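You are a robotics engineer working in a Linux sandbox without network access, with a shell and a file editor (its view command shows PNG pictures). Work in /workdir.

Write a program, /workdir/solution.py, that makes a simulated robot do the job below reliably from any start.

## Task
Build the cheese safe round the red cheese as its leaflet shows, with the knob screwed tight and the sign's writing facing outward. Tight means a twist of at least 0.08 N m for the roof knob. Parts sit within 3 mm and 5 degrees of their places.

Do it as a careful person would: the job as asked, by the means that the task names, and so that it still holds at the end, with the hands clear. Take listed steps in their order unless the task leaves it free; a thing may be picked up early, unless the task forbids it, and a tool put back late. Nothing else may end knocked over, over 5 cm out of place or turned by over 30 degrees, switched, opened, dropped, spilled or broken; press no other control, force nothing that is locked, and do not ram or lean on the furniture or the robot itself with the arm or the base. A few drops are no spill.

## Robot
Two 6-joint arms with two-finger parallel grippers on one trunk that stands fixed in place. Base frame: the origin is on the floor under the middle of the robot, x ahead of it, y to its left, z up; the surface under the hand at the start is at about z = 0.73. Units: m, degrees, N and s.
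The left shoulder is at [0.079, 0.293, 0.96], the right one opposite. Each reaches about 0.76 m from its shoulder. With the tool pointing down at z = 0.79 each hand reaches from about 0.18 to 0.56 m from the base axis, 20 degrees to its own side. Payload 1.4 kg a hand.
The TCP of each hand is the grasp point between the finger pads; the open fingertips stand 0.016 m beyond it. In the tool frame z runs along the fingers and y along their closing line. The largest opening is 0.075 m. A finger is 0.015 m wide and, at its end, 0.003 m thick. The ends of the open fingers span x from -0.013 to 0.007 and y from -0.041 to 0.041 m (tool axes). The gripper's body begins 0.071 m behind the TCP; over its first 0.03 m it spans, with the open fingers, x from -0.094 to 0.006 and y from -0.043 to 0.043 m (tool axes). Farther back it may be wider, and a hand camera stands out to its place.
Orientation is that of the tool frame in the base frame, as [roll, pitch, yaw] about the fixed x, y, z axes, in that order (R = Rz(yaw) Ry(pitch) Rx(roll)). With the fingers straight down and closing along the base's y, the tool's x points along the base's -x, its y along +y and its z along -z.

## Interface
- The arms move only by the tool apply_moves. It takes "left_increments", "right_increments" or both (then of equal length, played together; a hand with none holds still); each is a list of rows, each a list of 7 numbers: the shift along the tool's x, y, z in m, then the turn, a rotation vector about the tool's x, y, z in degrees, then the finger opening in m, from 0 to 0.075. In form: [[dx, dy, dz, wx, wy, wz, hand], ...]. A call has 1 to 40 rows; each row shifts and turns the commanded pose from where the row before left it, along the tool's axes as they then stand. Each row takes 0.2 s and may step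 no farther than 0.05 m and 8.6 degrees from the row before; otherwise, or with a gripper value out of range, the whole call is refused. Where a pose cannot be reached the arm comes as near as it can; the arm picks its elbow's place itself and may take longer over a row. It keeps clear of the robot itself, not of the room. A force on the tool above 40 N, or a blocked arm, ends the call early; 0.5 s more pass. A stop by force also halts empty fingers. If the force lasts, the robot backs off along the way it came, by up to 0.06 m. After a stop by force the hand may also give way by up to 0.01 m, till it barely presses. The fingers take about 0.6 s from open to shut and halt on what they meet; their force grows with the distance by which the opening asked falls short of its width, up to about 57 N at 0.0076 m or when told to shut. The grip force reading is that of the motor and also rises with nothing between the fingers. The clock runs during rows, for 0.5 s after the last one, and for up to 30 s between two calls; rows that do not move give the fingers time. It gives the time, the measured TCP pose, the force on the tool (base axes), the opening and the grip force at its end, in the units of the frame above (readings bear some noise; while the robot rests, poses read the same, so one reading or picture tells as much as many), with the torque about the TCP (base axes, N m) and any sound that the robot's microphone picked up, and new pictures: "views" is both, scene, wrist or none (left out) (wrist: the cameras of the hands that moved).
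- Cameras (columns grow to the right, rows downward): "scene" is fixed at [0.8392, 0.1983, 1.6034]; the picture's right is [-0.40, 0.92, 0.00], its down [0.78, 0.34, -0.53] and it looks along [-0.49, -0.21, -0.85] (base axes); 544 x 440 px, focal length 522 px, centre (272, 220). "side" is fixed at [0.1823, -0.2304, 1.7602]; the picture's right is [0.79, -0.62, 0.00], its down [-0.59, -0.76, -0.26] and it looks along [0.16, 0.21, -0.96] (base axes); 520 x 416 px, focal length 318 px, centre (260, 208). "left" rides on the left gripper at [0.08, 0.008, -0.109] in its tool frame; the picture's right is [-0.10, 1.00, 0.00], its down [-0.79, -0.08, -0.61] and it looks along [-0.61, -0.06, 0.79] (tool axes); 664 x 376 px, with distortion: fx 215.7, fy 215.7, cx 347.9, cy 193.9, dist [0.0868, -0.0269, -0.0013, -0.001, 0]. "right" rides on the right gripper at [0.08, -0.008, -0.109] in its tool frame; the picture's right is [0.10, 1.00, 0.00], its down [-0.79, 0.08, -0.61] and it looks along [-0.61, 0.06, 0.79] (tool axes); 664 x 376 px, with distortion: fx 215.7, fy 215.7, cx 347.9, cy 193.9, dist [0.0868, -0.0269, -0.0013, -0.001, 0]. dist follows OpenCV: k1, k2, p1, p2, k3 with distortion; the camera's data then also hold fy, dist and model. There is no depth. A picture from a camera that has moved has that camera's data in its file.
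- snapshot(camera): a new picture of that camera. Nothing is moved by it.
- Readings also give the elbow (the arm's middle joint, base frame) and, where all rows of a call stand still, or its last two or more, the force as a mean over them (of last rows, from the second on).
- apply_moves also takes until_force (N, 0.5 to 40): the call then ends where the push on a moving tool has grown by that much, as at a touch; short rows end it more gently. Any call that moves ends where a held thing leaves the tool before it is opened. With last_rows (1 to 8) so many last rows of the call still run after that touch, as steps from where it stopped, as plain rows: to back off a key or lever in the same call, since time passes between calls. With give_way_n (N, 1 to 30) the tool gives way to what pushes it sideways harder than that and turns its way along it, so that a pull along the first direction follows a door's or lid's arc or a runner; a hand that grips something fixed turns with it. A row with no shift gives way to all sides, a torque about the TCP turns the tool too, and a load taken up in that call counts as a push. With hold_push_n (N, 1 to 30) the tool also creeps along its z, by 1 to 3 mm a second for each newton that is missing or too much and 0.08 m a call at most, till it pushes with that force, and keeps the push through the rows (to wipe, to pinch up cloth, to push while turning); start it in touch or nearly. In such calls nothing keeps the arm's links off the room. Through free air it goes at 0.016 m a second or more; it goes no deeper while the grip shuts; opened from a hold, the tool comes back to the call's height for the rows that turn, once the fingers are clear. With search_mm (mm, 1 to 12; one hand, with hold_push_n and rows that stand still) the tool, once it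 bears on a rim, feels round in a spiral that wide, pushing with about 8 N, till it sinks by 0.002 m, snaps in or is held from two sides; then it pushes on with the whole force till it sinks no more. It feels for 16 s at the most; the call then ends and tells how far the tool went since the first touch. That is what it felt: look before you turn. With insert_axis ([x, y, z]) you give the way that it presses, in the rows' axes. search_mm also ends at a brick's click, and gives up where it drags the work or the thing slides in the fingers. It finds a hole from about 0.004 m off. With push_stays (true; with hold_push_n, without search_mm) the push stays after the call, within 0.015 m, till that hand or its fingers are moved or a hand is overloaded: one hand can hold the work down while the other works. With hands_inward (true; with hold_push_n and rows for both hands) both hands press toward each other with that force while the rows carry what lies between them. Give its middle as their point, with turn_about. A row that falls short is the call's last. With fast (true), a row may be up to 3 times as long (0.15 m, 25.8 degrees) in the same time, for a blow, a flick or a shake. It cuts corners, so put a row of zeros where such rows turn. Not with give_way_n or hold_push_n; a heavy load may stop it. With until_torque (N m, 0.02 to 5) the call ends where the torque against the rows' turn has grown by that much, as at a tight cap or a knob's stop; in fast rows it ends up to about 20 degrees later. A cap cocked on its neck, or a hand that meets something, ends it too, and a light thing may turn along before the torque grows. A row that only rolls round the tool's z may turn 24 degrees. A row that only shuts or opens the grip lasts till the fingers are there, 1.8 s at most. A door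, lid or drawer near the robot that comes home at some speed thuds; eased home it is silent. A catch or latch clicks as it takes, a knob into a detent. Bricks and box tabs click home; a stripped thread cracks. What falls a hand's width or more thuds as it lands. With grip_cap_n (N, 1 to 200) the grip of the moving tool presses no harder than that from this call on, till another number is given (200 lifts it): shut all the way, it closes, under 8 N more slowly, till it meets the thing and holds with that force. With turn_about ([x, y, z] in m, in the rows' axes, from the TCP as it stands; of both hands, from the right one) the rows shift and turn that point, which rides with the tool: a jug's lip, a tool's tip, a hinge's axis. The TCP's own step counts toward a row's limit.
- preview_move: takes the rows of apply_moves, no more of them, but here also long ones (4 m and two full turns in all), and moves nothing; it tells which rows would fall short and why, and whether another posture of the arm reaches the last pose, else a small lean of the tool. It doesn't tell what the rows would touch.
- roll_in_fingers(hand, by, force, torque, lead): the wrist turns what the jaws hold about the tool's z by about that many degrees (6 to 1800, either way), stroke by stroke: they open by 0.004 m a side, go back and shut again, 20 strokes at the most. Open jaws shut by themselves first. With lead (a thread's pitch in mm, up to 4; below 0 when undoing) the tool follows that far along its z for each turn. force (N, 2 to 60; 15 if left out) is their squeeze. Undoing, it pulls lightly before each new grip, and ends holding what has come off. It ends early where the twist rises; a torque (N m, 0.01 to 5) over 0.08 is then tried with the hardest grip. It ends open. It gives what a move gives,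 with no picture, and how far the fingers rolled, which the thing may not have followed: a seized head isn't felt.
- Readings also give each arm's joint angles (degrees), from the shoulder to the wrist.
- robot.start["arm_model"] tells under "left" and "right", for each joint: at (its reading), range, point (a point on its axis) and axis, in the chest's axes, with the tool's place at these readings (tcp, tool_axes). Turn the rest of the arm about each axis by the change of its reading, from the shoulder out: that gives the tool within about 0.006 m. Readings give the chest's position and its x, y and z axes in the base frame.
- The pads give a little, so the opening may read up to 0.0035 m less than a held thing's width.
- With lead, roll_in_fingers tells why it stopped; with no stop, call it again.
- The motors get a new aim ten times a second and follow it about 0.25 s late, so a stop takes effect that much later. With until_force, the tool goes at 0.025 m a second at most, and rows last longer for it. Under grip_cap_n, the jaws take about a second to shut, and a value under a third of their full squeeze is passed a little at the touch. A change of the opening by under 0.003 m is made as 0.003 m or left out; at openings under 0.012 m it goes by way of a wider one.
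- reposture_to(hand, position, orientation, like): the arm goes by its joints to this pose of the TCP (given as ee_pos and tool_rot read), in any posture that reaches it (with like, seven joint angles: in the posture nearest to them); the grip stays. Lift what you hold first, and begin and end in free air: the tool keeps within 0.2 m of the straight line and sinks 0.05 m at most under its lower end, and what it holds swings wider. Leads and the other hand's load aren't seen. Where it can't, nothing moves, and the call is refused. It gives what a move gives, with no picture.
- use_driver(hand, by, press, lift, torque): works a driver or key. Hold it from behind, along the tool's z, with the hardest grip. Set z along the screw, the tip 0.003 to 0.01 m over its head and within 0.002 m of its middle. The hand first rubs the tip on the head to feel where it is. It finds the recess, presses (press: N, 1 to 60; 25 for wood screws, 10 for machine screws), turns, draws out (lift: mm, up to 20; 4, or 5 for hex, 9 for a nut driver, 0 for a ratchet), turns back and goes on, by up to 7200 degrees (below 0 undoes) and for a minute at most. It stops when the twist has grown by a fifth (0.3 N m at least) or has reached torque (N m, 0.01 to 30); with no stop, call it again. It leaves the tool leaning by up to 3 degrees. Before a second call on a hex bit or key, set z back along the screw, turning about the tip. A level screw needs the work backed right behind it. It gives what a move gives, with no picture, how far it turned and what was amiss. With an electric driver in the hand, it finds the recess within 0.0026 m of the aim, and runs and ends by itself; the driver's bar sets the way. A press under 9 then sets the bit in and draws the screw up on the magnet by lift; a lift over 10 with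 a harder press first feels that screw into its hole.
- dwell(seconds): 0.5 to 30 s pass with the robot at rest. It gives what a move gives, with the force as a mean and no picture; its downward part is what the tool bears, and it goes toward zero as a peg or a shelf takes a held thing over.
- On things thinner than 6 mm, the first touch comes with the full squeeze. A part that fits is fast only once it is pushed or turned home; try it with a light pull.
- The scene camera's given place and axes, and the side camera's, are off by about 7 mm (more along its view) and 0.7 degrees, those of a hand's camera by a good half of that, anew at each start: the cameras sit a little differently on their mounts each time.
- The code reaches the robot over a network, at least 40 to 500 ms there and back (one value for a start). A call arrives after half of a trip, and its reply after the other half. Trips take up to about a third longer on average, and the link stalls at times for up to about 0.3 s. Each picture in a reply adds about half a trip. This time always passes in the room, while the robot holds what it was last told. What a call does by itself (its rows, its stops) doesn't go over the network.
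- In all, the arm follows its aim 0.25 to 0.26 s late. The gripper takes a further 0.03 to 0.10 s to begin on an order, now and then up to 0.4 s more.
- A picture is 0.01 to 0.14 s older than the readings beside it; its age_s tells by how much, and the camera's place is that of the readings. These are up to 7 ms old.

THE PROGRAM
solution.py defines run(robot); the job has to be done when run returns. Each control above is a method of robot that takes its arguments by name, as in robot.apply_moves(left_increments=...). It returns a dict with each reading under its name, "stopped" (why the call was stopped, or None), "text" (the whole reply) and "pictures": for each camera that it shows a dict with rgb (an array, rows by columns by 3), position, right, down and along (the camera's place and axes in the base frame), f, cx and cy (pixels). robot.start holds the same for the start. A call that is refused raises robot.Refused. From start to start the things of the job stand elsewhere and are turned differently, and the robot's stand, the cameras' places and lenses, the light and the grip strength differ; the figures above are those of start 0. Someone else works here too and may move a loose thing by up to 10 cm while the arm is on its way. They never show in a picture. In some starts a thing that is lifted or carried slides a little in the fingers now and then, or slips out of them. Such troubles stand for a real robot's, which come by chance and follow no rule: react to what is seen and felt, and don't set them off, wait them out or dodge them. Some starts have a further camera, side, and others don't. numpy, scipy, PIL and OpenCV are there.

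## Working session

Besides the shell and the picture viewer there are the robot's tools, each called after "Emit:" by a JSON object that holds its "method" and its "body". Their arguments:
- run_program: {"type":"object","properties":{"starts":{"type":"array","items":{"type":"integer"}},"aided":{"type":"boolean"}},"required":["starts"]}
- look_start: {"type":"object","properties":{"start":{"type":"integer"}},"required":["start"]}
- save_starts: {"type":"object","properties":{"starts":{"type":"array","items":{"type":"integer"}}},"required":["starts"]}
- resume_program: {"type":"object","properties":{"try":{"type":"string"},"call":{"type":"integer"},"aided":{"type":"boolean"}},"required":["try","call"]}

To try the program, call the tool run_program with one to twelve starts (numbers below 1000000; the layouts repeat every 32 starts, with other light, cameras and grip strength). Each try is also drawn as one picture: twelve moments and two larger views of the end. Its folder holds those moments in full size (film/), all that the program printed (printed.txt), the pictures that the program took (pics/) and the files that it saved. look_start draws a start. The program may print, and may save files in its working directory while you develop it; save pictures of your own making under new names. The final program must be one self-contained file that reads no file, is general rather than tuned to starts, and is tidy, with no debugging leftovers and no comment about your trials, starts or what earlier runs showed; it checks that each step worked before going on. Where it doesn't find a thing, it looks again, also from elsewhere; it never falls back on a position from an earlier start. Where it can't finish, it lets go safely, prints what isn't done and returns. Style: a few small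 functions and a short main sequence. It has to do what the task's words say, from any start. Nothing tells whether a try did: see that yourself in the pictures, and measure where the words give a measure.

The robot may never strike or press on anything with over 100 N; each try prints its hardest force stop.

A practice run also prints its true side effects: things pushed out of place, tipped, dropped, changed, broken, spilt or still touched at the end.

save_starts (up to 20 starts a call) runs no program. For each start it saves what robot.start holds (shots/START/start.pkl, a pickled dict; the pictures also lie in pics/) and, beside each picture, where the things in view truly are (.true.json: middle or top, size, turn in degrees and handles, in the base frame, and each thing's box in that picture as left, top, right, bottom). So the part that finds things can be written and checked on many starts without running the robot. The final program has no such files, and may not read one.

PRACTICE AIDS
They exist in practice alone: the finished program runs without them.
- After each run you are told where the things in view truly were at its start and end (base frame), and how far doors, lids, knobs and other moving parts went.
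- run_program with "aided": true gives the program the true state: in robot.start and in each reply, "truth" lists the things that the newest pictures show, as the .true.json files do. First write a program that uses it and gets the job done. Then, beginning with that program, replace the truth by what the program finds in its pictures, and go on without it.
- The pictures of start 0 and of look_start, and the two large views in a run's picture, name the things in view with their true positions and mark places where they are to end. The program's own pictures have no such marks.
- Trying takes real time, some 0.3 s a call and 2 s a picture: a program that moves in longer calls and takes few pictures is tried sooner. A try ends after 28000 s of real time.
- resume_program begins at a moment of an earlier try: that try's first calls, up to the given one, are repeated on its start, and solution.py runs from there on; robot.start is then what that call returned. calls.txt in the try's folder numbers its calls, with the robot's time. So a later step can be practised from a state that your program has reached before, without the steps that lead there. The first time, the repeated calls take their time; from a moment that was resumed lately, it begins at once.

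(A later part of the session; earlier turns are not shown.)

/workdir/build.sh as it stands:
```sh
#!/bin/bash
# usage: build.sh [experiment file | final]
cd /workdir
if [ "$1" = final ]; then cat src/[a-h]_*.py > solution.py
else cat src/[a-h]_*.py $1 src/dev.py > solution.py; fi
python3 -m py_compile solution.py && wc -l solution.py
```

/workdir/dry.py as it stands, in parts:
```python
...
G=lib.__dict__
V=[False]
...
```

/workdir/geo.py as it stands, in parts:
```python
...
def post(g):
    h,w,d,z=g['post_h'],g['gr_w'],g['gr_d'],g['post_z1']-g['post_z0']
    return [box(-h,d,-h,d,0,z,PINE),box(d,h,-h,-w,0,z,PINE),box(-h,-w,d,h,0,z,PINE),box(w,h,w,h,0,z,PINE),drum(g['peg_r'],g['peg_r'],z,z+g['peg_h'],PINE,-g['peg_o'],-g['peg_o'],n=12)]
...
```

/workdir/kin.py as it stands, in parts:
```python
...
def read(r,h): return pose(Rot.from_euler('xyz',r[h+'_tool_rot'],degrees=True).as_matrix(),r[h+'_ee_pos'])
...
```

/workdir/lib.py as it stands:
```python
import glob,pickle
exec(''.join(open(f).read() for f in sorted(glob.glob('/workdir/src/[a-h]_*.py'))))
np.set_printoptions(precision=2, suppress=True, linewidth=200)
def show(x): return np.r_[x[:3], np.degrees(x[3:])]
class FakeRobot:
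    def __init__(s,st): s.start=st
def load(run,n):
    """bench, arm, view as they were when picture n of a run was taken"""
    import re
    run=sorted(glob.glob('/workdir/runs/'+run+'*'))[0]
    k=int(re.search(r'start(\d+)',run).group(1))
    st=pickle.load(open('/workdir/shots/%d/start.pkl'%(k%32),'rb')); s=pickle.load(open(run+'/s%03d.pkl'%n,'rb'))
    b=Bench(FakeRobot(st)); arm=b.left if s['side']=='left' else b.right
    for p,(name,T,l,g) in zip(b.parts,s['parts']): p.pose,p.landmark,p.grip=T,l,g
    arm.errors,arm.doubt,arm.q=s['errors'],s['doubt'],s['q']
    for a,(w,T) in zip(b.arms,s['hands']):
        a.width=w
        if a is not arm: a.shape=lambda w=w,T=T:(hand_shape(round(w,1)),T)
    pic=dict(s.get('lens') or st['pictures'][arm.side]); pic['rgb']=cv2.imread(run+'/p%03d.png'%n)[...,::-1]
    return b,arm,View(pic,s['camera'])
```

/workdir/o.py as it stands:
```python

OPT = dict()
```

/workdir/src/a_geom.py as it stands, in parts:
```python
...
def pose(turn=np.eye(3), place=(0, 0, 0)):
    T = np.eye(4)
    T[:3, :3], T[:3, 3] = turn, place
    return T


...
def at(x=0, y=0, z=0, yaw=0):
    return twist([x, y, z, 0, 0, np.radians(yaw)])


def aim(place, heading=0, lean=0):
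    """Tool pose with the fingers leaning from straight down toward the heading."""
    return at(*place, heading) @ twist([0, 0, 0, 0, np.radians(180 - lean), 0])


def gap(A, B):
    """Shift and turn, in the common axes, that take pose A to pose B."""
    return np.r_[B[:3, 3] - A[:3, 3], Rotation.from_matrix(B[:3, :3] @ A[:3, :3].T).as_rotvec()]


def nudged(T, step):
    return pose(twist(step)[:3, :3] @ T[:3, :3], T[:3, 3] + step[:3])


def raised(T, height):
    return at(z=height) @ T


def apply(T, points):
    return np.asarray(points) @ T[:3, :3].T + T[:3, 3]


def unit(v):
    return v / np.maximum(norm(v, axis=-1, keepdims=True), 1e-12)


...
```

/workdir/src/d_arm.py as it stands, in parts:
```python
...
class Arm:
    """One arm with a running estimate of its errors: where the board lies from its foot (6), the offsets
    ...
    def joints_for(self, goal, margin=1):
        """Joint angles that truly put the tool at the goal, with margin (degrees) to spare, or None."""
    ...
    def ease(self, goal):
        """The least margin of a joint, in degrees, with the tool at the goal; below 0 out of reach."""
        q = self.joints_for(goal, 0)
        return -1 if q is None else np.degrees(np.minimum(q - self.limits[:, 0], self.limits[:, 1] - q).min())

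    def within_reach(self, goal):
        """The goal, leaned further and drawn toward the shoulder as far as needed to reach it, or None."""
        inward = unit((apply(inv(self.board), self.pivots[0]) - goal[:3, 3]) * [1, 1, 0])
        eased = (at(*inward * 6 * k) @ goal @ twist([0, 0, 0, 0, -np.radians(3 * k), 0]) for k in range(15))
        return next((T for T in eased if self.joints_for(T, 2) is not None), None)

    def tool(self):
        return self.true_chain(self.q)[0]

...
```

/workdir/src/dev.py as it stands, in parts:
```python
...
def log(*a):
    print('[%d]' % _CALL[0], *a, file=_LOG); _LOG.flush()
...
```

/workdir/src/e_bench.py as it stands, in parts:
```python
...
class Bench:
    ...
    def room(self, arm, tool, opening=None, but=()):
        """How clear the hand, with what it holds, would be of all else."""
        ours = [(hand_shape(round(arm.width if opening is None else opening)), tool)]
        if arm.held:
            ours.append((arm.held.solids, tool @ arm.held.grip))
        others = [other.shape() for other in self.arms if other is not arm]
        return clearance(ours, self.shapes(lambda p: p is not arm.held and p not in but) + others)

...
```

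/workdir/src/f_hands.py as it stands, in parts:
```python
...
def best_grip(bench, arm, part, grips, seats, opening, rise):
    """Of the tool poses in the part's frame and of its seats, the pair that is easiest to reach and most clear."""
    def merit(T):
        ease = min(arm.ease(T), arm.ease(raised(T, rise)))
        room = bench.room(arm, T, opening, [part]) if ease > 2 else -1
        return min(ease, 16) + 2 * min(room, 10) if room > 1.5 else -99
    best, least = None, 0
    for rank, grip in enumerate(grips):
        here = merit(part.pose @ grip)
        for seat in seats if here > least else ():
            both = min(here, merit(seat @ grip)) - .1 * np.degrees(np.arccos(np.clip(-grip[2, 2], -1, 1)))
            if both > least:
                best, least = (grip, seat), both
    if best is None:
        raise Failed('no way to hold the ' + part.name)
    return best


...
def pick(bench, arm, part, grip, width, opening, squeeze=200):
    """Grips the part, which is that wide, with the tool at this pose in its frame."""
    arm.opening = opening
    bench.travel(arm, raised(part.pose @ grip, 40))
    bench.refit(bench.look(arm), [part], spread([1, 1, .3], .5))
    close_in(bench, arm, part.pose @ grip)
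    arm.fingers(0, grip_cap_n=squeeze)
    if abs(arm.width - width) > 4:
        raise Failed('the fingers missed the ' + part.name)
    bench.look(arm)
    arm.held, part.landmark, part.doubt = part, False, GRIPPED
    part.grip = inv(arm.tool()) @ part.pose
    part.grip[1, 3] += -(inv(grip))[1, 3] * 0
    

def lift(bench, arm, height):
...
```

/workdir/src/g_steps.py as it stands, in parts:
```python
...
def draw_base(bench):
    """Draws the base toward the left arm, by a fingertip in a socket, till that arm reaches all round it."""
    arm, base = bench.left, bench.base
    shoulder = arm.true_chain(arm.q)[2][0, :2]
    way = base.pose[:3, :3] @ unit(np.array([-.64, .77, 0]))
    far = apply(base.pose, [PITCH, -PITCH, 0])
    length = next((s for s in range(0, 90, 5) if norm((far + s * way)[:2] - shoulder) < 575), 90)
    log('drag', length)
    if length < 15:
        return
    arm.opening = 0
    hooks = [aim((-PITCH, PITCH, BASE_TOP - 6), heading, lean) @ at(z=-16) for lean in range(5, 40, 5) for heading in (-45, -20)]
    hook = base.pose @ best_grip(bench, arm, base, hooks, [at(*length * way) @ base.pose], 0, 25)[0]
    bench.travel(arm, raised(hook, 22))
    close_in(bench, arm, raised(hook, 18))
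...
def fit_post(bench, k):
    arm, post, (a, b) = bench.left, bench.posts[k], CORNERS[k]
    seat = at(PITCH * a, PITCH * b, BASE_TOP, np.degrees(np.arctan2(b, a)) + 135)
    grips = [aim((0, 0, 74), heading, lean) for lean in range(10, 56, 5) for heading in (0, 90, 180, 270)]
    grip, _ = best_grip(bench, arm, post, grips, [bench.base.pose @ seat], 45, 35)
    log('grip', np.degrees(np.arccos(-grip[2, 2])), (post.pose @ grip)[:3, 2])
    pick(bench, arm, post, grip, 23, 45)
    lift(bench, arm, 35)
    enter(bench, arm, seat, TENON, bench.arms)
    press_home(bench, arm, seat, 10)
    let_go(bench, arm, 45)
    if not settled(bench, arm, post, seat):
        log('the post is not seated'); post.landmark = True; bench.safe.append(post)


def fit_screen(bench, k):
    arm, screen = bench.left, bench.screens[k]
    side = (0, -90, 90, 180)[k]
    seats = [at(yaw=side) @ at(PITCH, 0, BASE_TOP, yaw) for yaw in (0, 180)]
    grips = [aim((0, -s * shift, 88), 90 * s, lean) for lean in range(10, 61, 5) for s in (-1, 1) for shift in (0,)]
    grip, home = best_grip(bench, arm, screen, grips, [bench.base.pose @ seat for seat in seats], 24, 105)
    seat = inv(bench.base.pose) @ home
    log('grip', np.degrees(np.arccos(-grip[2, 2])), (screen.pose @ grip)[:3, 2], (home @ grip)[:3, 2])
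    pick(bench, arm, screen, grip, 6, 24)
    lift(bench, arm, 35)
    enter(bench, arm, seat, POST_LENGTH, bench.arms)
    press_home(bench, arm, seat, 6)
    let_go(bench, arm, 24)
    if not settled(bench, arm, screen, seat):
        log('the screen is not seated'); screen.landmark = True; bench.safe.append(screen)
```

```bash
cd /workdir; export OMP_NUM_THREADS=1; cat > dry_patch.py <<'E'
_pr=Arm.pressing
Arm.pressing=lambda s,goal,force=(0,0,0),point=(0,0,0): _pr(s,goal,np.array(force)*[0,0,.05],point)
E
cat > dr.sh <<'E'
#!/bin/bash
export OMP_NUM_THREADS=1
python3 /workdir/dry.py "$@" 2>&1 | cut -c1-200 | sed 's/[0-9]\{8,\}//' | tr '\n' ' ' | sed 's/start/\nstart/g; s/  */ /g'; echo
E
chmod +x dr.sh; ./dr.sh 7 3 16 & ./dr.sh 24 0 5; wait; ./build.sh o.py
```

```text
start 7 [535. -22. 730.] drag 90 grip 45. [ 0.71 -0. -0.71] grip 34. [ 0.57 -0. -0.82] grip 34. [ 0.57 0. -0.82] grip 20. [ 0.34 0. -0.94] grip 50.0 [ 0. -0.77 -0.64] [ 0. -0.77 -0.64] grip 29. [ 0. -0.5 -0.87] [ 0.5 -0. -0.87] grip 15. [ 0. -0.26 -0.97] [ 0.26 -0. -0.97] grip 20. [ 0. -0.34 -0.94] [-0. -0.34 -0.94] sim 278 s, 59 pictures, cpu 19 s 
start 3 [535. -72. 730.] drag 90 grip 50.0 [ 0.77 -0. -0.64] grip 34. [ 0.57 -0. -0.82] grip 34. [ 0.57 0. -0.82] grip 25. [ 0.42 0. -0.91] grip 54. [ 0. -0.82 -0.57] [ 0. -0.82 -0.57] grip 40. [ 0. -0.64 -0.77] [ 0.64 -0. -0.77] grip 20. [ 0. -0.34 -0.94] [ 0.34 -0. -0.94] grip 25. [ 0. -0.42 -0.91] [-0. -0.42 -0.91] sim 277 s, 59 pictures, cpu 17 s 
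start 16 [ 535. -122. 730.] drag 90 FAILED post 1 no way to hold the post sim 29 s, 3 pictures, cpu 2 s 

start 24 [ 435. -122. 730.] drag 80 grip 34. [ 0.57 -0. -0.82] grip 34. [ 0.57 -0. -0.82] grip 29. [-0. -0.5 -0.87] grip 10. [ 0. -0.17 -0.98] grip 34. [ 0. -0.57 -0.82] [ 0. -0.57 -0.82] grip 40. [ 0. -0.64 -0.77] [ 0.64 -0. -0.77] grip 15. [ 0. -0.26 -0.97] [ 0.26 -0. -0.97] grip 15. [ 0. -0.26 -0.97] [-0. -0.26 -0.97] sim 272 s, 59 pictures, cpu 16 s 
start 0 [485. -22. 730.] drag 50 grip 40. [ 0.64 -0. -0.77] grip 34. [ 0.57 -0. -0.82] grip 10. [ 0.17 0. -0.98] grip 10. [ 0.17 -0. -0.98] grip 45. [ 0. -0.71 -0.71] [ 0. -0.71 -0.71] grip 29. [ 0. -0.5 -0.87] [ 0.5 -0. -0.87] grip 15. [ 0. -0.26 -0.97] [ 0.26 -0. -0.97] grip 20. [ 0. -0.34 -0.94] [-0. -0.34 -0.94] sim 273 s, 59 pictures, cpu 15 s 
start 5 [535. 28. 730.] drag 65 grip 45. [ 0.71 -0. -0.71] grip 34. [ 0.57 -0. -0.82] grip 34. [ 0.57 0. -0.82] grip 20. [ 0.34 0. -0.94] FAILED screen 1 no way to hold the screen sim 142 s, 31 pictures, cpu 10 s 
1025 solution.py
```

```bash
cd /workdir; export OMP_NUM_THREADS=1; python3 - <<'E'
s=open('src/g_steps.py').read()
s=s.replace("for lean in range(10, 56, 5) for heading in (0, 90, 180, 270)]","for lean in range(10, 76, 5) for heading in (0, 90, 180, 270)]")
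s=s.replace("for lean in range(10, 61, 5) for s in (-1, 1) for shift in (0,)]","for shift in (0, 18) for lean in range(10, 71, 5) for s in (-1, 1)]")
s=s.replace("< 575), 90)","< 560), 90)")
s=s.replace("    log('grip', np.degrees(np.arccos(-grip[2, 2])), (post.pose @ grip)[:3, 2])\n","")
s=s.replace("    log('grip', np.degrees(np.arccos(-grip[2, 2])), (screen.pose @ grip)[:3, 2], (home @ grip)[:3, 2])\n","")
open('src/g_steps.py','w').write(s)
s=open('src/f_hands.py').read()
s=s.replace("""    return best
""","""    log('grip', part.name, best[0][:3, 3].round(), 'lean %.0f' % np.degrees(np.arccos(-best[0][2, 2])), 'head %.0f %.0f' % tuple(np.degrees(np.arctan2(-(T @ best[0])[0, 1], (T @ best[0])[1, 1])) for T in (part.pose, best[1])), 'merit %.0f' % least)
    return best
""")
s=s.replace("    part.grip[1, 3] += -(inv(grip))[1, 3] * 0\n    \n","\n")
s=s.replace("for rank, grip in enumerate(grips):","for grip in grips:")
open('src/f_hands.py','w').write(s)
E
sed -i 's/ | sed .s\/start/ | sed '"'"'s\/grip \\(post\\|screen\\|base\\)\/|\/g; s\/start/' dr.sh; cat dr.sh; ./dr.sh 7 3 16 & ./dr.sh 24 0 5; wait; ./build.sh o.py
```

```text
#!/bin/bash
export OMP_NUM_THREADS=1
python3 /workdir/dry.py "$@" 2>&1 | cut -c1-200 | sed 's/[0-9]\{8,\}//' | tr '\n' ' ' | sed 's/grip \(post\|screen\|base\)/|/g; s/start/\nstart/g; s/  */ /g'; echo

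start 24 [ 435. -122. 730.] drag 90 | [-63. 63. 44.] lean 5 head -45 -45 merit 36 | [ 0. 0. 74.] lean 35 head -0 -90 merit 32 | [ 0. 0. 74.] lean 35 head -0 -90 merit 32 | [ 0. 0. 74.] lean 30 head -90 -90 merit 33 | [ 0. 0. 74.] lean 10 head -90 -90 merit 35 | [ 0. 0. 88.] lean 30 head -90 -90 merit 33 | [ 0. 0. 88.] lean 35 head -90 -0 merit 32 | [ 0. 0. 88.] lean 15 head -90 -0 merit 34 | [ 0. 0. 88.] lean 15 head -90 -90 merit 34 sim 272 s, 59 pictures, cpu 20 s 
start 0 [485. -22. 730.] drag 65 | [-63. 63. 44.] lean 5 head -45 -45 merit 36 | [ 0. 0. 74.] lean 35 head -0 -90 merit 32 | [ 0. 0. 74.] lean 35 head -0 -90 merit 32 | [ 0. 0. 74.] lean 10 head -0 -0 merit 31 | [ 0. 0. 74.] lean 10 head -0 -0 merit 35 | [ 0. 0. 88.] lean 40 head -90 -90 merit 32 | [ 0. 18. 88.] lean 25 head -90 -0 merit 34 | [ 0. 0. 88.] lean 15 head -90 -0 merit 34 | [ 0. 0. 88.] lean 15 head -90 -90 merit 34 sim 276 s, 59 pictures, cpu 20 s 
start 5 [535. 28. 730.] drag 80 | [-63. 63. 44.] lean 5 head -45 -45 merit 36 | [ 0. 0. 74.] lean 40 head -0 -90 merit 32 | [ 0. 0. 74.] lean 35 head -0 -90 merit 32 | [ 0. 0. 74.] lean 35 head -0 -0 merit 31 | [ 0. 0. 74.] lean 20 head -0 -0 merit 34 FAILED screen 1 no way to hold the screen sim 144 s, 31 pictures, cpu 14 s 

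start 7 [535. -22. 730.] drag 90 | [-63. 63. 44.] lean 5 head -45 -45 merit 36 | [ 0. 0. 74.] lean 45 head -0 -90 merit 31 | [ 0. 0. 74.] lean 35 head -0 -90 merit 32 | [ 0. 0. 74.] lean 35 head -0 -0 merit 31 | [ 0. 0. 74.] lean 20 head -0 -0 merit 34 | [ 0. 0. 88.] lean 50 head -90 -90 merit 23 | [ 0. 18. 88.] lean 25 head -90 -0 merit 34 | [ 0. 18. 88.] lean 15 head -90 -0 merit 34 | [ 0. 0. 88.] lean 20 head -90 -90 merit 34 sim 278 s, 59 pictures, cpu 21 s 
start 3 [535. -72. 730.] drag 90 | [-64. 64. 44.] lean 10 head -45 -45 merit 35 | [ 0. 0. 74.] lean 50 head -0 -90 merit 31 | [ 0. 0. 74.] lean 35 head -0 -90 merit 32 | [ 0. 0. 74.] lean 35 head -0 -0 merit 31 | [ 0. 0. 74.] lean 25 head -0 -0 merit 34 | [ 0. 0. 88.] lean 55 head -90 -90 merit 30 | [ 0. 18. 88.] lean 35 head -90 -0 merit 32 | [ 0. 0. 88.] lean 20 head -90 -0 merit 34 | [ 0. 18. 88.] lean 20 head -90 -90 merit 34 sim 278 s, 59 pictures, cpu 21 s 
start 16 [ 535. -122. 730.] drag 90 | [-66. 66. 43.] lean 20 head -45 -45 merit 31 | [ 0. 0. 74.] lean 60 head -0 -90 merit 30 | [ 0. 0. 74.] lean 40 head -0 -90 merit 32 | [ 0. 0. 74.] lean 35 head -0 -0 merit 31 | [ 0. 0. 74.] lean 25 head -0 -0 merit 34 | [ 0. 0. 88.] lean 60 head -90 -90 merit 29 | [ 0. 0. 88.] lean 50 head -90 -0 merit 31 | [ 0. 0. 88.] lean 25 head -90 -0 merit 34 | [ 0. 18. 88.] lean 25 head -90 -90 merit 34 sim 283 s, 59 pictures, cpu 23 s 
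1023 solution.py
```

```bash
cd /workdir; export OMP_NUM_THREADS=1; cat > t10.py <<'E'
from lib import *
st=pickle.load(open('shots/1/start.pkl','rb'))
a=Arm(FakeRobot(st),'left'); a.board=at(0,0,730)
for x,y,yaw in [(479,97,0),(479,47,0),(479,97,10),(479,97,20),(455,97,0)]:
  print(x,y,yaw)
  for lean in (30,45,60,70):
    o=[]
    for z in (122,232):
        q=a.joints_for(at(x,y,0,yaw)@aim((62,0,z),-90,lean),-40)
        o.append(None if q is None else np.degrees(q).round())
    print('  ',lean,*o)
E
python3 t10.py
```

```text
479 97 0
   30 [ 18.  56.  49.  63.  62. -69.] None
   45 [ 14.  52.  61.  52.  47. -71.] [ 14.  54.  32.  79.  47. -71.]
   60 [ 10.  51.  70.  42.  31. -71.] [ 10.  47.  52.  64.  31. -71.]
   70 [  7.  52.  74.  33.  21. -69.] [  7.  45.  61.  53.  21. -69.]
479 47 0
   30 [ 23.  62.  38.  66.  63. -63.] None
   45 [ 19.  54.  57.  49.  48. -64.] [ 19.  61.  19.  80.  48. -64.]
   60 [ 15.  52.  70.  33.  33. -61.] [ 15.  47.  52.  55.  33. -61.]
   70 [ 13.  51.  77.  18.  24. -56.] [ 13.  43.  65.  38.  24. -56.]
479 97 10
   30 [ 17.  51.  60.  53.  64. -59.] [ 17.  57.  22.  84.  64. -59.]
   45 [ 13.  45.  75.  37.  49. -59.] [ 13.  42.  55.  61.  49. -59.]
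   60 [  9.  43.  86.  20.  35. -56.] [  9.  36.  72.  41.  35. -56.]
   70 [  7.  43.  93.   4.  26. -49.] [  7.  33.  83.  24.  26. -49.]
479 97 20
   30 [ 17.  46.  69.  45.  66. -49.] [ 17.  46.  43.  70.  66. -49.]
   45 [ 13.  40.  85.  25.  53. -48.] [ 13.  34.  68.  47.  53. -48.]
   60 [  9.  37.  99.   3.  41. -42.] [  9.  28.  86.  24.  41. -42.]
   70 [  7.  38. 106. -17.  33. -34.] [  7.  26.  97.   4.  33. -34.]
455 97 0
   30 [ 19.  49.  63.  56.  62. -68.] [ 19.  52.  31.  84.  62. -68.]
   45 [ 14.  46.  73.  46.  47. -70.] [ 14.  43.  52.  70.  47. -70.]
   60 [ 10.  46.  80.  36.  31. -71.] [ 10.  40.  65.  58.  31. -71.]
   70 [  8.  47.  84.  27.  21. -68.] [  8.  38.  72.  48.  21. -68.]
```

```bash
cd /workdir; export OMP_NUM_THREADS=1; cat >> dry_patch.py <<'E'
_bg=G['best_grip']
def bg(bench,arm,part,grips,seats,opening,rise):
    try: return _bg(bench,arm,part,grips,seats,opening,rise)
    except Failed:
        for g in grips if V[0] else ():
            o=[(round(arm.ease(T)),round(arm.ease(raised(T,rise))),round(bench.room(arm,T,opening,[part]))) for T in [part.pose@g]+[s@g for s in seats]]
            if min(o[0][:2])>0: print('DBG',g[:3,3],(part.pose@g)[:3,2],o)
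        raise
G['best_grip']=bg
E
python3 dry.py -v 5 2>&1 | grep DBG | cut -c1-150
```

```text
DBG [ 0.  0. 88.] [ 0.   -0.17 -0.98] [(30, 8, 18), (-1, -1, 18), (-1, -1, 18)]
DBG [ 0.  0. 88.] [ 0.    0.17 -0.98] [(27, 7, 18), (-1, -1, 18), (-1, -1, 18)]
DBG [ 0.  0. 88.] [ 0.   -0.26 -0.97] [(30, 8, 17), (-1, -1, 21), (-1, -1, 21)]
DBG [ 0.  0. 88.] [ 0.    0.26 -0.97] [(25, 6, 17), (-1, -1, 21), (-1, -1, 21)]
DBG [ 0.  0. 88.] [ 0.   -0.34 -0.94] [(29, 7, 17), (5, -1, 25), (-1, -1, 25)]
DBG [ 0.  0. 88.] [ 0.    0.34 -0.94] [(23, 5, 17), (-1, -1, 25), (5, -1, 25)]
DBG [ 0.  0. 88.] [ 0.   -0.42 -0.91] [(26, 7, 17), (17, -1, 25), (-1, -1, 25)]
DBG [ 0.  0. 88.] [ 0.    0.42 -0.91] [(21, 3, 17), (-1, -1, 25), (17, -1, 25)]
DBG [ 0.  0. 88.] [ 0.   -0.5  -0.87] [(24, 6, 17), (22, -1, 25), (-1, -1, 25)]
DBG [ 0.  0. 88.] [ 0.    0.5  -0.87] [(18, 1, 14), (-1, -1, 25), (22, -1, 25)]
DBG [ 0.  0. 88.] [ 0.   -0.57 -0.82] [(22, 5, 16), (27, -1, 25), (-1, -1, 25)]
DBG [ 0.  0. 88.] [ 0.   -0.64 -0.77] [(19, 3, 15), (31, -1, 21), (-1, -1, 21)]
DBG [ 0.  0. 88.] [ 0.   -0.71 -0.71] [(16, 1, 15), (35, 6, 18), (-1, -1, 18)]
DBG [ 0. 18. 88.] [ 0.   -0.17 -0.98] [(29, 7, 18), (-1, -1, 22), (-1, -1, 22)]
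DBG [  0. -18.  88.] [ 0.    0.17 -0.98] [(25, 6, 18), (-1, -1, 22), (-1, -1, 22)]
DBG [ 0. 18. 88.] [ 0.   -0.26 -0.97] [(28, 7, 17), (-1, -1, 20), (-1, -1, 20)]
DBG [  0. -18.  88.] [ 0.    0.26 -0.97] [(23, 5, 17), (-1, -1, 20), (-1, -1, 20)]
DBG [ 0. 18. 88.] [ 0.   -0.34 -0.94] [(26, 6, 17), (13, -1, 18), (-1, -1, 18)]
DBG [  0. -18.  88.] [ 0.    0.34 -0.94] [(21, 3, 17), (-1, -1, 18), (13, -1, 18)]
DBG [ 0. 18. 88.] [ 0.   -0.42 -0.91] [(24, 5, 17), (19, -1, 16), (-1, -1, 16)]
DBG [  0. -18.  88.] [ 0.    0.42 -0.91] [(18, 1, 17), (-1, -1, 16), (19, -1, 16)]
DBG [ 0. 18. 88.] [ 0.   -0.5  -0.87] [(22, 4, 17), (23, -1, 15), (-1, -1, 15)]
DBG [ 0. 18. 88.] [ 0.   -0.57 -0.82] [(19, 2, 16), (27, -1, 13), (-1, -1, 13)]
```

```bash
cd /workdir; export OMP_NUM_THREADS=1; python3 - <<'E'
s=open('src/d_arm.py').read()
i=s.index('        """The goal, leaned further');j=s.index('    def tool(self)')
s=s[:i]+'''        """The goal, leaned, turned and drawn toward the shoulder as far as needed to reach it, or None."""
        out = unit((goal[:3, 3] - apply(inv(self.board), self.pivots[0])) * [1, 1, 0])
        way = gap(goal, aim(goal[:3, 3] - 90 * out, np.degrees(np.arctan2(out[1], out[0])), 60))
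        eased = (nudged(goal, way * k / 16) for k in range(17))
        return next((T for T in eased if self.joints_for(T, 2) is not None), None)

'''+s[j:]
open('src/d_arm.py','w').write(s)
s=open('src/f_hands.py').read()
s=s.replace("    def merit(T):\n","    def merit(T, rise):\n").replace("here = merit(part.pose @ grip)","here = merit(part.pose @ grip, 40)").replace("merit(seat @ grip))","merit(seat @ grip, rise))")
open('src/f_hands.py','w').write(s)
E
./dr.sh 7 16 & ./dr.sh 21 5; wait; ./build.sh o.py
```

```text
start 21 [485. 28. 730.] drag 35 | [-63. 63. 44.] lean 5 head -45 -45 merit 36 | [ 0. 0. 74.] lean 35 head -0 -90 merit 32 | [ 0. 0. 74.] lean 35 head -0 -90 merit 32 | [ 0. 0. 74.] lean 10 head -0 -0 merit 31 | [ 0. 0. 74.] lean 10 head -0 -0 merit 35 | [ 0. 0. 88.] lean 45 head -90 -90 merit 30 | [ 0. 0. 88.] lean 25 head -90 -0 merit 34 | [ 0. 0. 88.] lean 15 head -90 -0 merit 34 | [ 0. 0. 88.] lean 15 head -90 -90 merit 34 sim 275 s, 59 pictures, cpu 20 s 
start 5 [535. 28. 730.] drag 80 | [-63. 63. 44.] lean 5 head -45 -45 merit 36 | [ 0. 0. 74.] lean 40 head -0 -90 merit 32 | [ 0. 0. 74.] lean 35 head -0 -90 merit 32 | [ 0. 0. 74.] lean 35 head -0 -0 merit 31 | [ 0. 0. 74.] lean 25 head -0 -0 merit 34 | [ 0. 0. 88.] lean 50 head -90 -90 merit 26 | [ 0. 0. 88.] lean 25 head -90 -0 merit 34 | [ 0. 0. 88.] lean 15 head -90 -0 merit 34 | [ 0. 18. 88.] lean 15 head -90 -90 merit 34 sim 276 s, 59 pictures, cpu 22 s 

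start 7 [535. -22. 730.] drag 90 | [-63. 63. 44.] lean 5 head -45 -45 merit 36 | [ 0. 0. 74.] lean 45 head -0 -90 merit 31 | [ 0. 0. 74.] lean 35 head -0 -90 merit 32 | [ 0. 0. 74.] lean 35 head -0 -0 merit 31 | [ 0. 0. 74.] lean 20 head -0 -0 merit 34 | [ 0. 0. 88.] lean 50 head -90 -90 merit 31 | [ 0. 18. 88.] lean 25 head -90 -0 merit 34 | [ 0. 18. 88.] lean 15 head -90 -0 merit 34 | [ 0. 0. 88.] lean 20 head -90 -90 merit 34 sim 278 s, 59 pictures, cpu 31 s 
start 16 [ 535. -122. 730.] drag 90 | [-66. 66. 43.] lean 20 head -45 -45 merit 31 | [ 0. 0. 74.] lean 60 head -0 -90 merit 30 | [ 0. 0. 74.] lean 40 head -0 -90 merit 32 | [ 0. 0. 74.] lean 35 head -0 -0 merit 31 | [ 0. 0. 74.] lean 25 head -0 -0 merit 34 | [ 0. 0. 88.] lean 60 head -90 -90 merit 29 | [ 0. 0. 88.] lean 50 head -90 -0 merit 31 | [ 0. 0. 88.] lean 25 head -90 -0 merit 34 | [ 0. 18. 88.] lean 25 head -90 -90 merit 34 sim 283 s, 59 pictures, cpu 23 s 
1024 solution.py
```

Emit:
{"method": "run_program", "body": {"starts": [7,21], "aided": true}}

```text
start 7: the program ran to its end; ended at 370 s after 137 calls; force stops 0; side effects: safe post0 is still touched; picture: runs/016_start7/film.png
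truly, at the start (base frame, m): corner post middle [0.605, 0.285, 0.802], turned -90.0 degrees; corner post middle [0.605, 0.227, 0.802], turned 0.0 degrees; corner post middle [0.605, 0.169, 0.802], turned -90.0 degrees; corner post middle [0.605, 0.111, 0.802], turned -180.0 degrees; fly screen middle [0.365, 0.23, 0.79], turned -90.0 degrees; fly screen middle [0.411, 0.23, 0.79], turned -90.0 degrees; fly screen middle [0.457, 0.23, 0.79], turned -90.0 degrees; fly screen middle [0.503, 0.23, 0.79], turned -90.0 degrees; cheese dish middle [0.39, -0.175, 0.75], turned -90.0 degrees; waxed cheese truckle middle [0.366, -0.322, 0.761], turned 6.0 degrees; cheese safe roof middle [0.565, -0.24, 0.763], turned -90.0 degrees; slate sign middle [0.36, 0.095, 0.765], turned -90.0 degrees; roof knob middle [0.329, -0.098, 0.755], turned 20.0 degrees; green work board middle [0.49, -0.01, 0.745], turned -90.0 degrees; cheese safe base middle [0.525, -0.022, 0.754], turned -90.0 degrees
truly, at the end (base frame, m): corner post middle [0.399, 0.115, 0.823], turned -89.0 degrees; corner post middle [0.411, -0.014, 0.808], turned 0.0 degrees; corner post middle [0.533, 0.112, 0.808], turned -179.0 degrees; corner post middle [0.534, -0.012, 0.808], turned 91.0 degrees; fly screen middle [0.365, 0.23, 0.79], turned -90.0 degrees; fly screen middle [0.411, 0.23, 0.79], turned -90.0 degrees; fly screen middle [0.457, 0.23, 0.79], turned -90.0 degrees; fly screen middle [0.503, 0.23, 0.79], turned -90.0 degrees; cheese dish middle [0.39, -0.175, 0.75], turned -90.0 degrees; waxed cheese truckle middle [0.366, -0.322, 0.761], turned 6.0 degrees; cheese safe roof middle [0.565, -0.24, 0.763], turned -90.0 degrees; slate sign middle [0.36, 0.095, 0.765], turned -90.0 degrees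; roof knob middle [0.329, -0.098, 0.755], turned 20.0 degrees; cheese safe base middle [0.462, 0.049, 0.754], turned -89.0 degrees; green work board middle [0.49, -0.01, 0.745], turned -90.0 degrees; cheese safe leaflet middle [0.808, -0.038, 0.863], turned -96.0 degrees
Traceback (most recent call last):
  File "solution.py", line 1020, in run
    try: _run(_Robot(robot))
         ~~~~^^^^^^^^^^^^^^^
  File "solution.py", line 1018, in _run
    step(bench, *details)
    ~~~~^^^^^^^^^^^^^^^^^
  File "solution.py", line 886, in fit_post
    enter(bench, arm, seat, TENON, bench.arms)
    ~~~~~^^^^^^^^^^^^^^^^^^^^^^^^^^^^^^^^^^^^^
  File "solution.py", line 793, in enter
    raise Failed('the %s does not go in' % part.name)
<run_path>.Failed: the post does not go in

start 21: the program ran to its end; ended at 481 s after 203 calls; force stops 0; side effects: none; picture: runs/016_start21/film.png
truly, at the start (base frame, m): corner post middle [0.555, 0.335, 0.802], turned -90.0 degrees; corner post middle [0.555, 0.277, 0.802], turned 0.0 degrees; corner post middle [0.555, 0.219, 0.802], turned -90.0 degrees; corner post middle [0.555, 0.161, 0.802], turned -180.0 degrees; fly screen middle [0.315, 0.28, 0.79], turned -90.0 degrees; fly screen middle [0.361, 0.28, 0.79], turned -90.0 degrees; fly screen middle [0.407, 0.28, 0.79], turned -90.0 degrees; fly screen middle [0.453, 0.28, 0.79], turned -90.0 degrees; cheese dish middle [0.34, -0.125, 0.75], turned -90.0 degrees; waxed cheese truckle middle [0.351, -0.331, 0.751], turned -100.0 degrees; cheese safe roof middle [0.515, -0.19, 0.763], turned -90.0 degrees; slate sign middle [0.31, 0.145, 0.765], turned -90.0 degrees; roof knob middle [0.318, -0.024, 0.755], turned -90.0 degrees; cheese safe base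 middle [0.475, 0.028, 0.754], turned -90.0 degrees; green work board middle [0.44, 0.04, 0.745], turned -90.0 degrees
truly, at the end (base frame, m): corner post middle [0.388, 0.126, 0.808], turned -89.0 degrees; corner post middle [0.391, 0.002, 0.808], turned 2.0 degrees; corner post middle [0.512, 0.129, 0.808], turned -179.0 degrees; corner post middle [0.515, 0.005, 0.808], turned 91.0 degrees; fly screen middle [0.389, 0.064, 0.811], turned -89.0 degrees; fly screen middle [0.449, 0.128, 0.811], turned 1.0 degrees; fly screen middle [0.452, 0.004, 0.811], turned 2.0 degrees; fly screen middle [0.514, 0.068, 0.811], turned -88.0 degrees; cheese dish middle [0.34, -0.125, 0.75], turned -90.0 degrees; waxed cheese truckle middle [0.351, -0.331, 0.751], turned -100.0 degrees; cheese safe roof middle [0.515, -0.19, 0.763], turned -90.0 degrees; slate sign middle [0.31, 0.145, 0.765], turned -90.0 degrees; roof knob middle [0.318, -0.024, 0.755], turned -90.0 degrees; cheese safe base middle [0.441, 0.065, 0.754], turned -89.0 degrees; green work board middle [0.44, 0.04, 0.745], turned -90.0 degrees; cheese safe leaflet middle [0.776, 0.005, 0.863], turned -76.0 degrees
```

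```bash
cd /workdir; grep -h "=====\|hop\|pressed\|settled\|!!\|moved\|base \[\|real\|seated" runs/016_start21/dev.log | cut -c1-110 | sed 's/\[(.*//' ; echo; grep -h "=====\|hop\|pressed\|settled\|!!\|moved\|base \[\|real\|seated" runs/016_start7/dev.log | cut -c1-110| sed 's/\[(.*//'
```

```text
[0] ===== looking round call 0 real 0
[6] ===== drawing the base near call 6 real 12
[6] grip base [-63.  63.  44.] lean 5 head -45 -45 merit 36
[13] moved [-36.34  39.05   0.36   4.08   3.93   0.52]
[17] base [-33.23  36.94   0.02   0.     0.01   1.44] 
[17] ===== standing by call 17 real 29
[18] ===== post 1 call 18 real 30
[33] hop 0 [ 0.16  1.84  0.35  0.05 -0.06  0.18]
[34] hop 1 [-0.67  0.97  0.78  0.16 -0.05  0.08]
[35] hop 2 [-0.69  0.39 -7.39  0.17  0.21 -0.09]
[36] pressed [-1.27  1.48 -1.31  0.27  0.23  0.01]
[40] settled post [-0.16 -0.46 -0.17  0.    0.08 -0.22] 
[40] ===== post 2 call 40 real 77
[55] hop 0 [-1.   -0.23 -1.57  0.26  0.01 -0.09]
[56] hop 1 [-0.9   0.23 -1.39  0.16  0.17  0.1 ]
[57] hop 2 [ 0.31  0.69 -1.08  0.07 -0.16  0.03]
[58] hop 3 [-0.17  0.94 -1.    0.16 -0.16  0.03]
[61] hop 4 [-0.26  0.6  -0.66  0.28  0.1   0.22]
[62] hop 5 [-0.85  1.18 -0.78  0.18  0.02  0.17]
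[63] hop 6 [ 0.54  1.48 -0.65  0.08 -0.22  0.14]
[64] hop 7 [ 0.54  1.38 -0.7   0.19 -0.21  0.03]
[67] hop 8 [ 0.42  0.92 -0.62  0.21 -0.05  0.13]
[68] hop 9 [ 0.07  1.09 -0.7   0.22 -0.05  0.22]
[69] hop 10 [ 0.78  0.55 -0.61  0.13 -0.2   0.03]
[70] hop 11 [-0.17  0.63 -0.63  0.12 -0.13  0.07]
[73] hop 12 [ 0.6   1.12 -6.29  0.07 -0.2  -0.  ]
[74] pressed [-1.45  1.28 -1.89  0.47  0.14 -0.04]
[78] settled post [-0.16 -0.07 -0.56  0.13  0.18 -0.06] 
[78] ===== post 3 call 78 real 205
[93] hop 0 [-1.52 -1.18 -6.74 -0.01  0.22 -0.05]
[94] pressed [-2.73 -1.38 -1.63 -0.12  0.51 -0.19]
[98] settled post [-0.01 -0.11 -0.24 -0.14  0.2   0.14] 
[98] ===== post 4 call 98 real 276
[113] hop 0 [-0.72 -0.23 -6.62  0.07  0.17 -0.01]
[114] pressed [-0.97  0.09 -1.07  0.17  0.16  0.  ]
[118] settled post [0. 0. 0. 0. 0. 0.] 
[118] the post is not seated
[118] ===== screen 1 call 118 real 340
[132] hop 0 [-0.98  2.23 -1.47  0.22  0.13  0.13]
[133] hop 1 [-1.44  1.64 -1.62  0.33  0.22  0.19]
[134] hop 2 [ -3.02   3.66 -11.28   0.82   0.89   0.15]
[135] pressed [-2.24  1.54 -2.07  0.24  0.49  0.05]
[139] settled screen [-0.05 -0.04  0.91 -0.1  -0.21 -0.29] 
[139] ===== screen 2 call 139 real 428
[153] hop 0 [-2.09  0.42 -0.85  0.02  0.2  -0.08]
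[154] hop 1 [ -4.84   2.11 -13.51   0.9    1.24  -0.22]
[155] pressed [-1.97  0.76 -1.5   0.19  0.27  0.08]
[159] settled screen [-0.02  0.57 -0.85  0.08  0.43  0.11] 
[159] ===== screen 3 call 159 real 515
[173] hop 0 [-1.92  0.34 -1.36 -0.01  0.17  0.02]
[174] hop 1 [-1.22 -0.25 -1.06 -0.11  0.17 -0.01]
[175] hop 2 [-1.16  0.06 -0.86 -0.01  0.07  0.  ]
[176] hop 3 [-1.1  -0.1  -0.94 -0.11 -0.04  0.08]
[179] hop 4 [-2.71  1.83 -8.37  0.33  0.9   0.16]
[180] pressed [-3.88 -0.03  0.17 -0.04  0.8   0.16]
[184] settled screen [-0.01  0.97  0.14  0.4  -0.02 -0.2 ] 
[184] ===== screen 4 call 184 real 648
[198] hop 0 [-1.86  1.72 -8.84  0.38  0.65 -0.  ]
[199] pressed [-1.15  0.58 -0.69  0.09  0.32  0.05]
[203] settled screen [-0.09  0.03 -0.12  0.01 -0.33 -0.14] 
[203] real 726 s

[0] ===== looking round call 0 real 0
[6] ===== drawing the base near call 6 real 12
[6] grip base [-63.  63.  44.] lean 5 head -45 -45 merit 36
[13] moved [-65.09  73.71  -0.11   2.04   1.73   0.29]
[17] base [-63.04  70.52   0.03   0.     0.     0.75] 
[17] ===== standing by call 17 real 32
[18] ===== post 1 call 18 real 33
[32] hop 0 [-0.5   0.85 -8.78  0.26  0.16  0.  ]
[33] pressed [-2.17  0.83 -2.23  0.64  0.44  0.02]
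[37] settled post [ 0.11 -0.38  0.15  0.03  0.03  0.72] 
[37] ===== post 2 call 37 real 69
[52] hop 0 [-0.9  -0.48 -2.5   0.3   0.17 -0.09]
[53] hop 1 [-0.47 -0.35 -2.43  0.19  0.24 -0.25]
[54] hop 2 [-0.57  0.26 -2.26  0.21  0.08 -0.05]
[55] hop 3 [-0.92 -0.01 -2.48  0.11 -0.02  0.01]
[58] hop 4 [ 0.32 -0.47 -6.65  0.14 -0.12 -0.43]
[59] pressed [-0.9   0.91 -2.93  0.31  0.33 -0.21]
[63] settled post [0. 0. 0. 0. 0. 0.] 
[63] the post is not seated
[63] ===== post 3 call 63 real 132
[78] hop 0 [-0.76 -1.53 -0.49 -0.21  0.1  -0.1 ]
[79] hop 1 [-0.73 -0.02 -2.92 -0.13  0.01 -0.04]
[80] hop 2 [-0.39  1.03 -6.96  0.06  0.34  0.05]
[81]    !! apply_moves None ['left hand out of reach, approached as far as the arm can: row 2 (row 2: the arm 
[81] pressed [-0.31  0.25  7.17  0.05  0.34  0.06]
[82]    !! apply_moves None ['left hand out of reach, approached as far as the arm can: row 1 (row 1: the arm 
[85] settled post [ 0.34 -0.06 -0.15 -0.36  0.34  0.08] 
[85] ===== post 4 call 85 real 189
[100] hop 0 [-6.69  5.24 -1.07  1.16  1.39 -0.46]
[101] hop 1 [-7.67  5.63 -1.14  1.15  1.49 -0.37]
[102] hop 2 [-6.59  5.51 -0.95  1.07  1.37 -0.41]
[103] hop 3 [-7.04  6.06 -0.71  1.16  1.37 -0.48]
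[106] hop 4 [-7.35  5.54 -0.42  1.06  1.54 -0.39]
[107] hop 5 [-5.9   6.17 -0.66  1.08  1.34 -0.29]
[108] hop 6 [-7.26  7.43 -0.52  1.24  1.54 -0.43]
[109] hop 7 [-7.06  6.52 -0.7   1.16  1.55 -0.37]
[112] hop 8 [-7.32  5.48 -0.52  1.1   1.26 -0.43]
[113] hop 9 [-6.4   5.88 -0.34  1.09  1.36 -0.43]
[114] hop 10 [-7.15  5.75 -0.33  1.    1.36 -0.46]
[115] hop 11 [-7.45  5.49 -0.11  1.08  1.36 -0.43]
[118] hop 12 [-6.8   4.83 -0.63  0.96  1.19 -0.27]
[119] hop 13 [-7.43  4.19 -0.97  1.12  1.4  -0.6 ]
[120] hop 14 [-8.04  6.51 -0.48  1.18  1.49 -0.27]
[121] hop 15 [-7.29  6.5  -0.77  1.19  1.51 -0.16]
[124] hop 16 [-7.48  5.49 -0.25  1.08  1.51 -0.41]
[125] hop 17 [-7.76  5.6  -0.59  1.1   1.41 -0.51]
[126] hop 18 [-7.84  5.26 -0.59  1.11  1.32 -0.6 ]
[127] hop 19 [-6.41  5.09 -0.35  1.2   1.12 -0.47]
[130] hop 20 [-7.11  5.96 -0.38  1.1   1.52 -0.47]
[131] hop 21 [-6.67  5.36 -0.6   1.12  1.21 -0.6 ]
[132] hop 22 [-8.24  6.1  -0.36  1.12  1.3  -0.71]
[133] hop 23 [-7.17  5.76 -0.29  1.12  1.43 -0.32]
[136] hop 24 [-7.34  5.55 -0.72  1.04  1.38 -0.49]
[137] hop 25 [-7.09  7.32 -0.64  1.22  1.51 -0.33]
[137] real 498 s
```

```bash
cd /workdir; grep -h "^\[\(8[0-3]\|9[5-9]\|10[0-5]\)\]" runs/016_start7/dev.log | grep -v "look m\|picture" | cut -c1-330 | sed 's/ sd \[[^]]*\]//'; python3 - <<'E'
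import pickle,numpy as np
np.set_printoptions(precision=1,suppress=True,linewidth=200)
for r in pickle.load(open('/workdir/runs/016_start7/rec.pkl','rb')):
    if r[5] in (80,81,82,96,97,100,101): print(r[5],np.degrees(r[1]),np.degrees(r[2]),np.degrees(r[1]-r[2]))
E
```

```text
[80] left 22 rows  tool [-122.26    9.21  114.95] lag [ 7.1  -4.23  6.78] F [-1.1  2.   0.8] w 23.2 t 195.3
[80] hop 2 [-0.39  1.03 -6.96  0.06  0.34  0.05]
[81]    !! apply_moves None ['left hand out of reach, approached as far as the arm can: row 2 (row 2: the arm would meet the other arm; short by 0.004 m and 0.0 degrees)']
[81] left 10 rows  tool [-122.26    9.21  114.08] lag [0. 0. 0.] F [ 0.4 -0.9  0.4] w 23.2 t 196.4
[81] pressed [-0.31  0.25  7.17  0.05  0.34  0.06]
[82]    !! apply_moves None ['left hand out of reach, approached as far as the arm can: row 1 (row 1: the arm would meet the other arm; short by 0.006 m and 0.0 degrees)']
[82] left 2 rows  tool [-122.26    9.2   114.1 ] lag [0. 0. 0.] F [ 0.7 -0.4  1.1] w 23.2 t 197.3
[83] left 3 rows  tool [-126.72   12.51  110.23] lag [-4.5  3.3 -4. ] F [-0.3  1.3  0.4] w 45.1 t 198.8
[95]    fit 32 refit:base m 0.36 n 52 s 0.2 [-0.11  0.05 -0.   -0.   -0.    0.05]
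[95]    follow 32 post m 0.36 [ 0.35  0.43  0.56  0.83 -0.04 -0.13] true-believed [-1.1 -0.6  1.5] yaw -90.0 tilt 1
[96] left 19 rows  tool [-134.44  135.32  130.94] lag [-5.09  3.34 -2.45] F [ 2.1 -1.3  1.9] w 23.5 t 226.7
[97] left 9 rows  tool [-135.78  136.96  127.76] lag [-6.52  4.91 -5.62] F [ 0.7 -0.4  0.2] w 23.5 t 229.2
[98]    fit 33 refit:base m 0.38 n 728 s 3.4 [-0.73 -0.7   0.02  0.04 -0.05  0.85]
[98]    follow 33 post m 0.25 [-0.21 -0.12  0.11 -0.01  0.09  0.05] true-believed [-0.1  0.2  0.5] yaw -89.0 tilt 3
[99]    fit 34 refit:base m 0.37 n 568 s 5.1 [ 2.33  0.93  0.07 -0.01  0.   -1.06]
[99]    follow 34 post m 0.38 [ 0.89 -0.06 -0.23  0.   -0.   -0.2 ] true-believed [-1.   0.2  0.7] yaw -89.0 tilt 3
[100] left 18 rows  tool [-133.25  136.62  118.51] lag [0.9  0.95 8.9 ] F [-2.2  1.6  5.3] w 23.5 t 236.3
[100] hop 0 [-6.69  5.24 -1.07  1.16  1.39 -0.46]
[101] left 20 rows  tool [-134.12  137.02  118.43] lag [0.11 1.31 8.85] F [ 0.6 -0.5  7.6] w 23.5 t 241.1
[101] hop 1 [-7.67  5.63 -1.14  1.15  1.49 -0.37]
[102] left 20 rows  tool [-133.1   136.23  118.63] lag [1.06 1.26 9.06] F [-0.6 -0.6  6.3] w 23.5 t 245.8
[102] hop 2 [-6.59  5.51 -0.95  1.07  1.37 -0.41]
[103] left 20 rows  tool [-133.06  138.21  118.87] lag [0.55 1.76 9.29] F [ 0.5 -1.3  7.2] w 23.5 t 250.5
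[103] hop 3 [-7.04  6.06 -0.71  1.16  1.37 -0.48]
[104]    fit 35 refit:base m 0.37 n 730 s 4.9 [-2.08 -0.66  0.02  0.04 -0.05  1.06]
[104]    follow 35 post m 0.24 [0. 0. 0. 0. 0. 0.] true-believed [-2.1  0.   1.1] yaw -89.0 tilt 2
[105]    fit 36 refit:base m 0.37 n 555 s 4.6 [ 2.06  0.63  0.05 -0.01  0.   -1.01]
[105]    follow 36 post m 0.37 [ 0.15  0.02  0.03  0.01 -0.02 -0.02] true-believed [-1.3  0.   1.1] yaw -89.0 tilt 2
80 [ 47.2  34.4  93.1  27.3 115.9  46. ] [ 47.3  34.8  93.4  28.7 115.6  46. ] [-0.2 -0.4 -0.3 -1.4  0.4 -0. ]
81 [ 47.2  34.5  93.1  27.2 115.9  46. ] [ 47.2  34.5  93.1  27.2 115.9  46. ] [0. 0. 0. 0. 0. 0.]
82 [ 47.2  34.5  93.1  27.2 115.9  46. ] [ 47.2  34.5  93.1  27.2 115.9  46. ] [0. 0. 0. 0. 0. 0.]
96 [ 29.9  24.4 101.8  38.4 100.4  32.8] [ 29.9  24.  102.1  36.8 100.5  33.3] [-0.   0.5 -0.3  1.6 -0.1 -0.6]
97 [ 29.9  24.7 102.1  38.4 100.7  32.9] [ 29.9  24.  102.1  36.8 100.5  33.3] [-0.   0.7 -0.   1.6  0.2 -0.5]
100 [ 29.7  25.4 103.4  35.5 100.5  32.4] [ 29.7  26.1 104.6  33.6 100.2  33. ] [-0.  -0.7 -1.1  1.9  0.3 -0.6]
101 [ 29.7  25.3 103.6  35.5 100.5  32.5] [ 29.7  26.1 104.6  33.6 100.2  33. ] [-0.  -0.8 -1.   1.9  0.2 -0.5]
```

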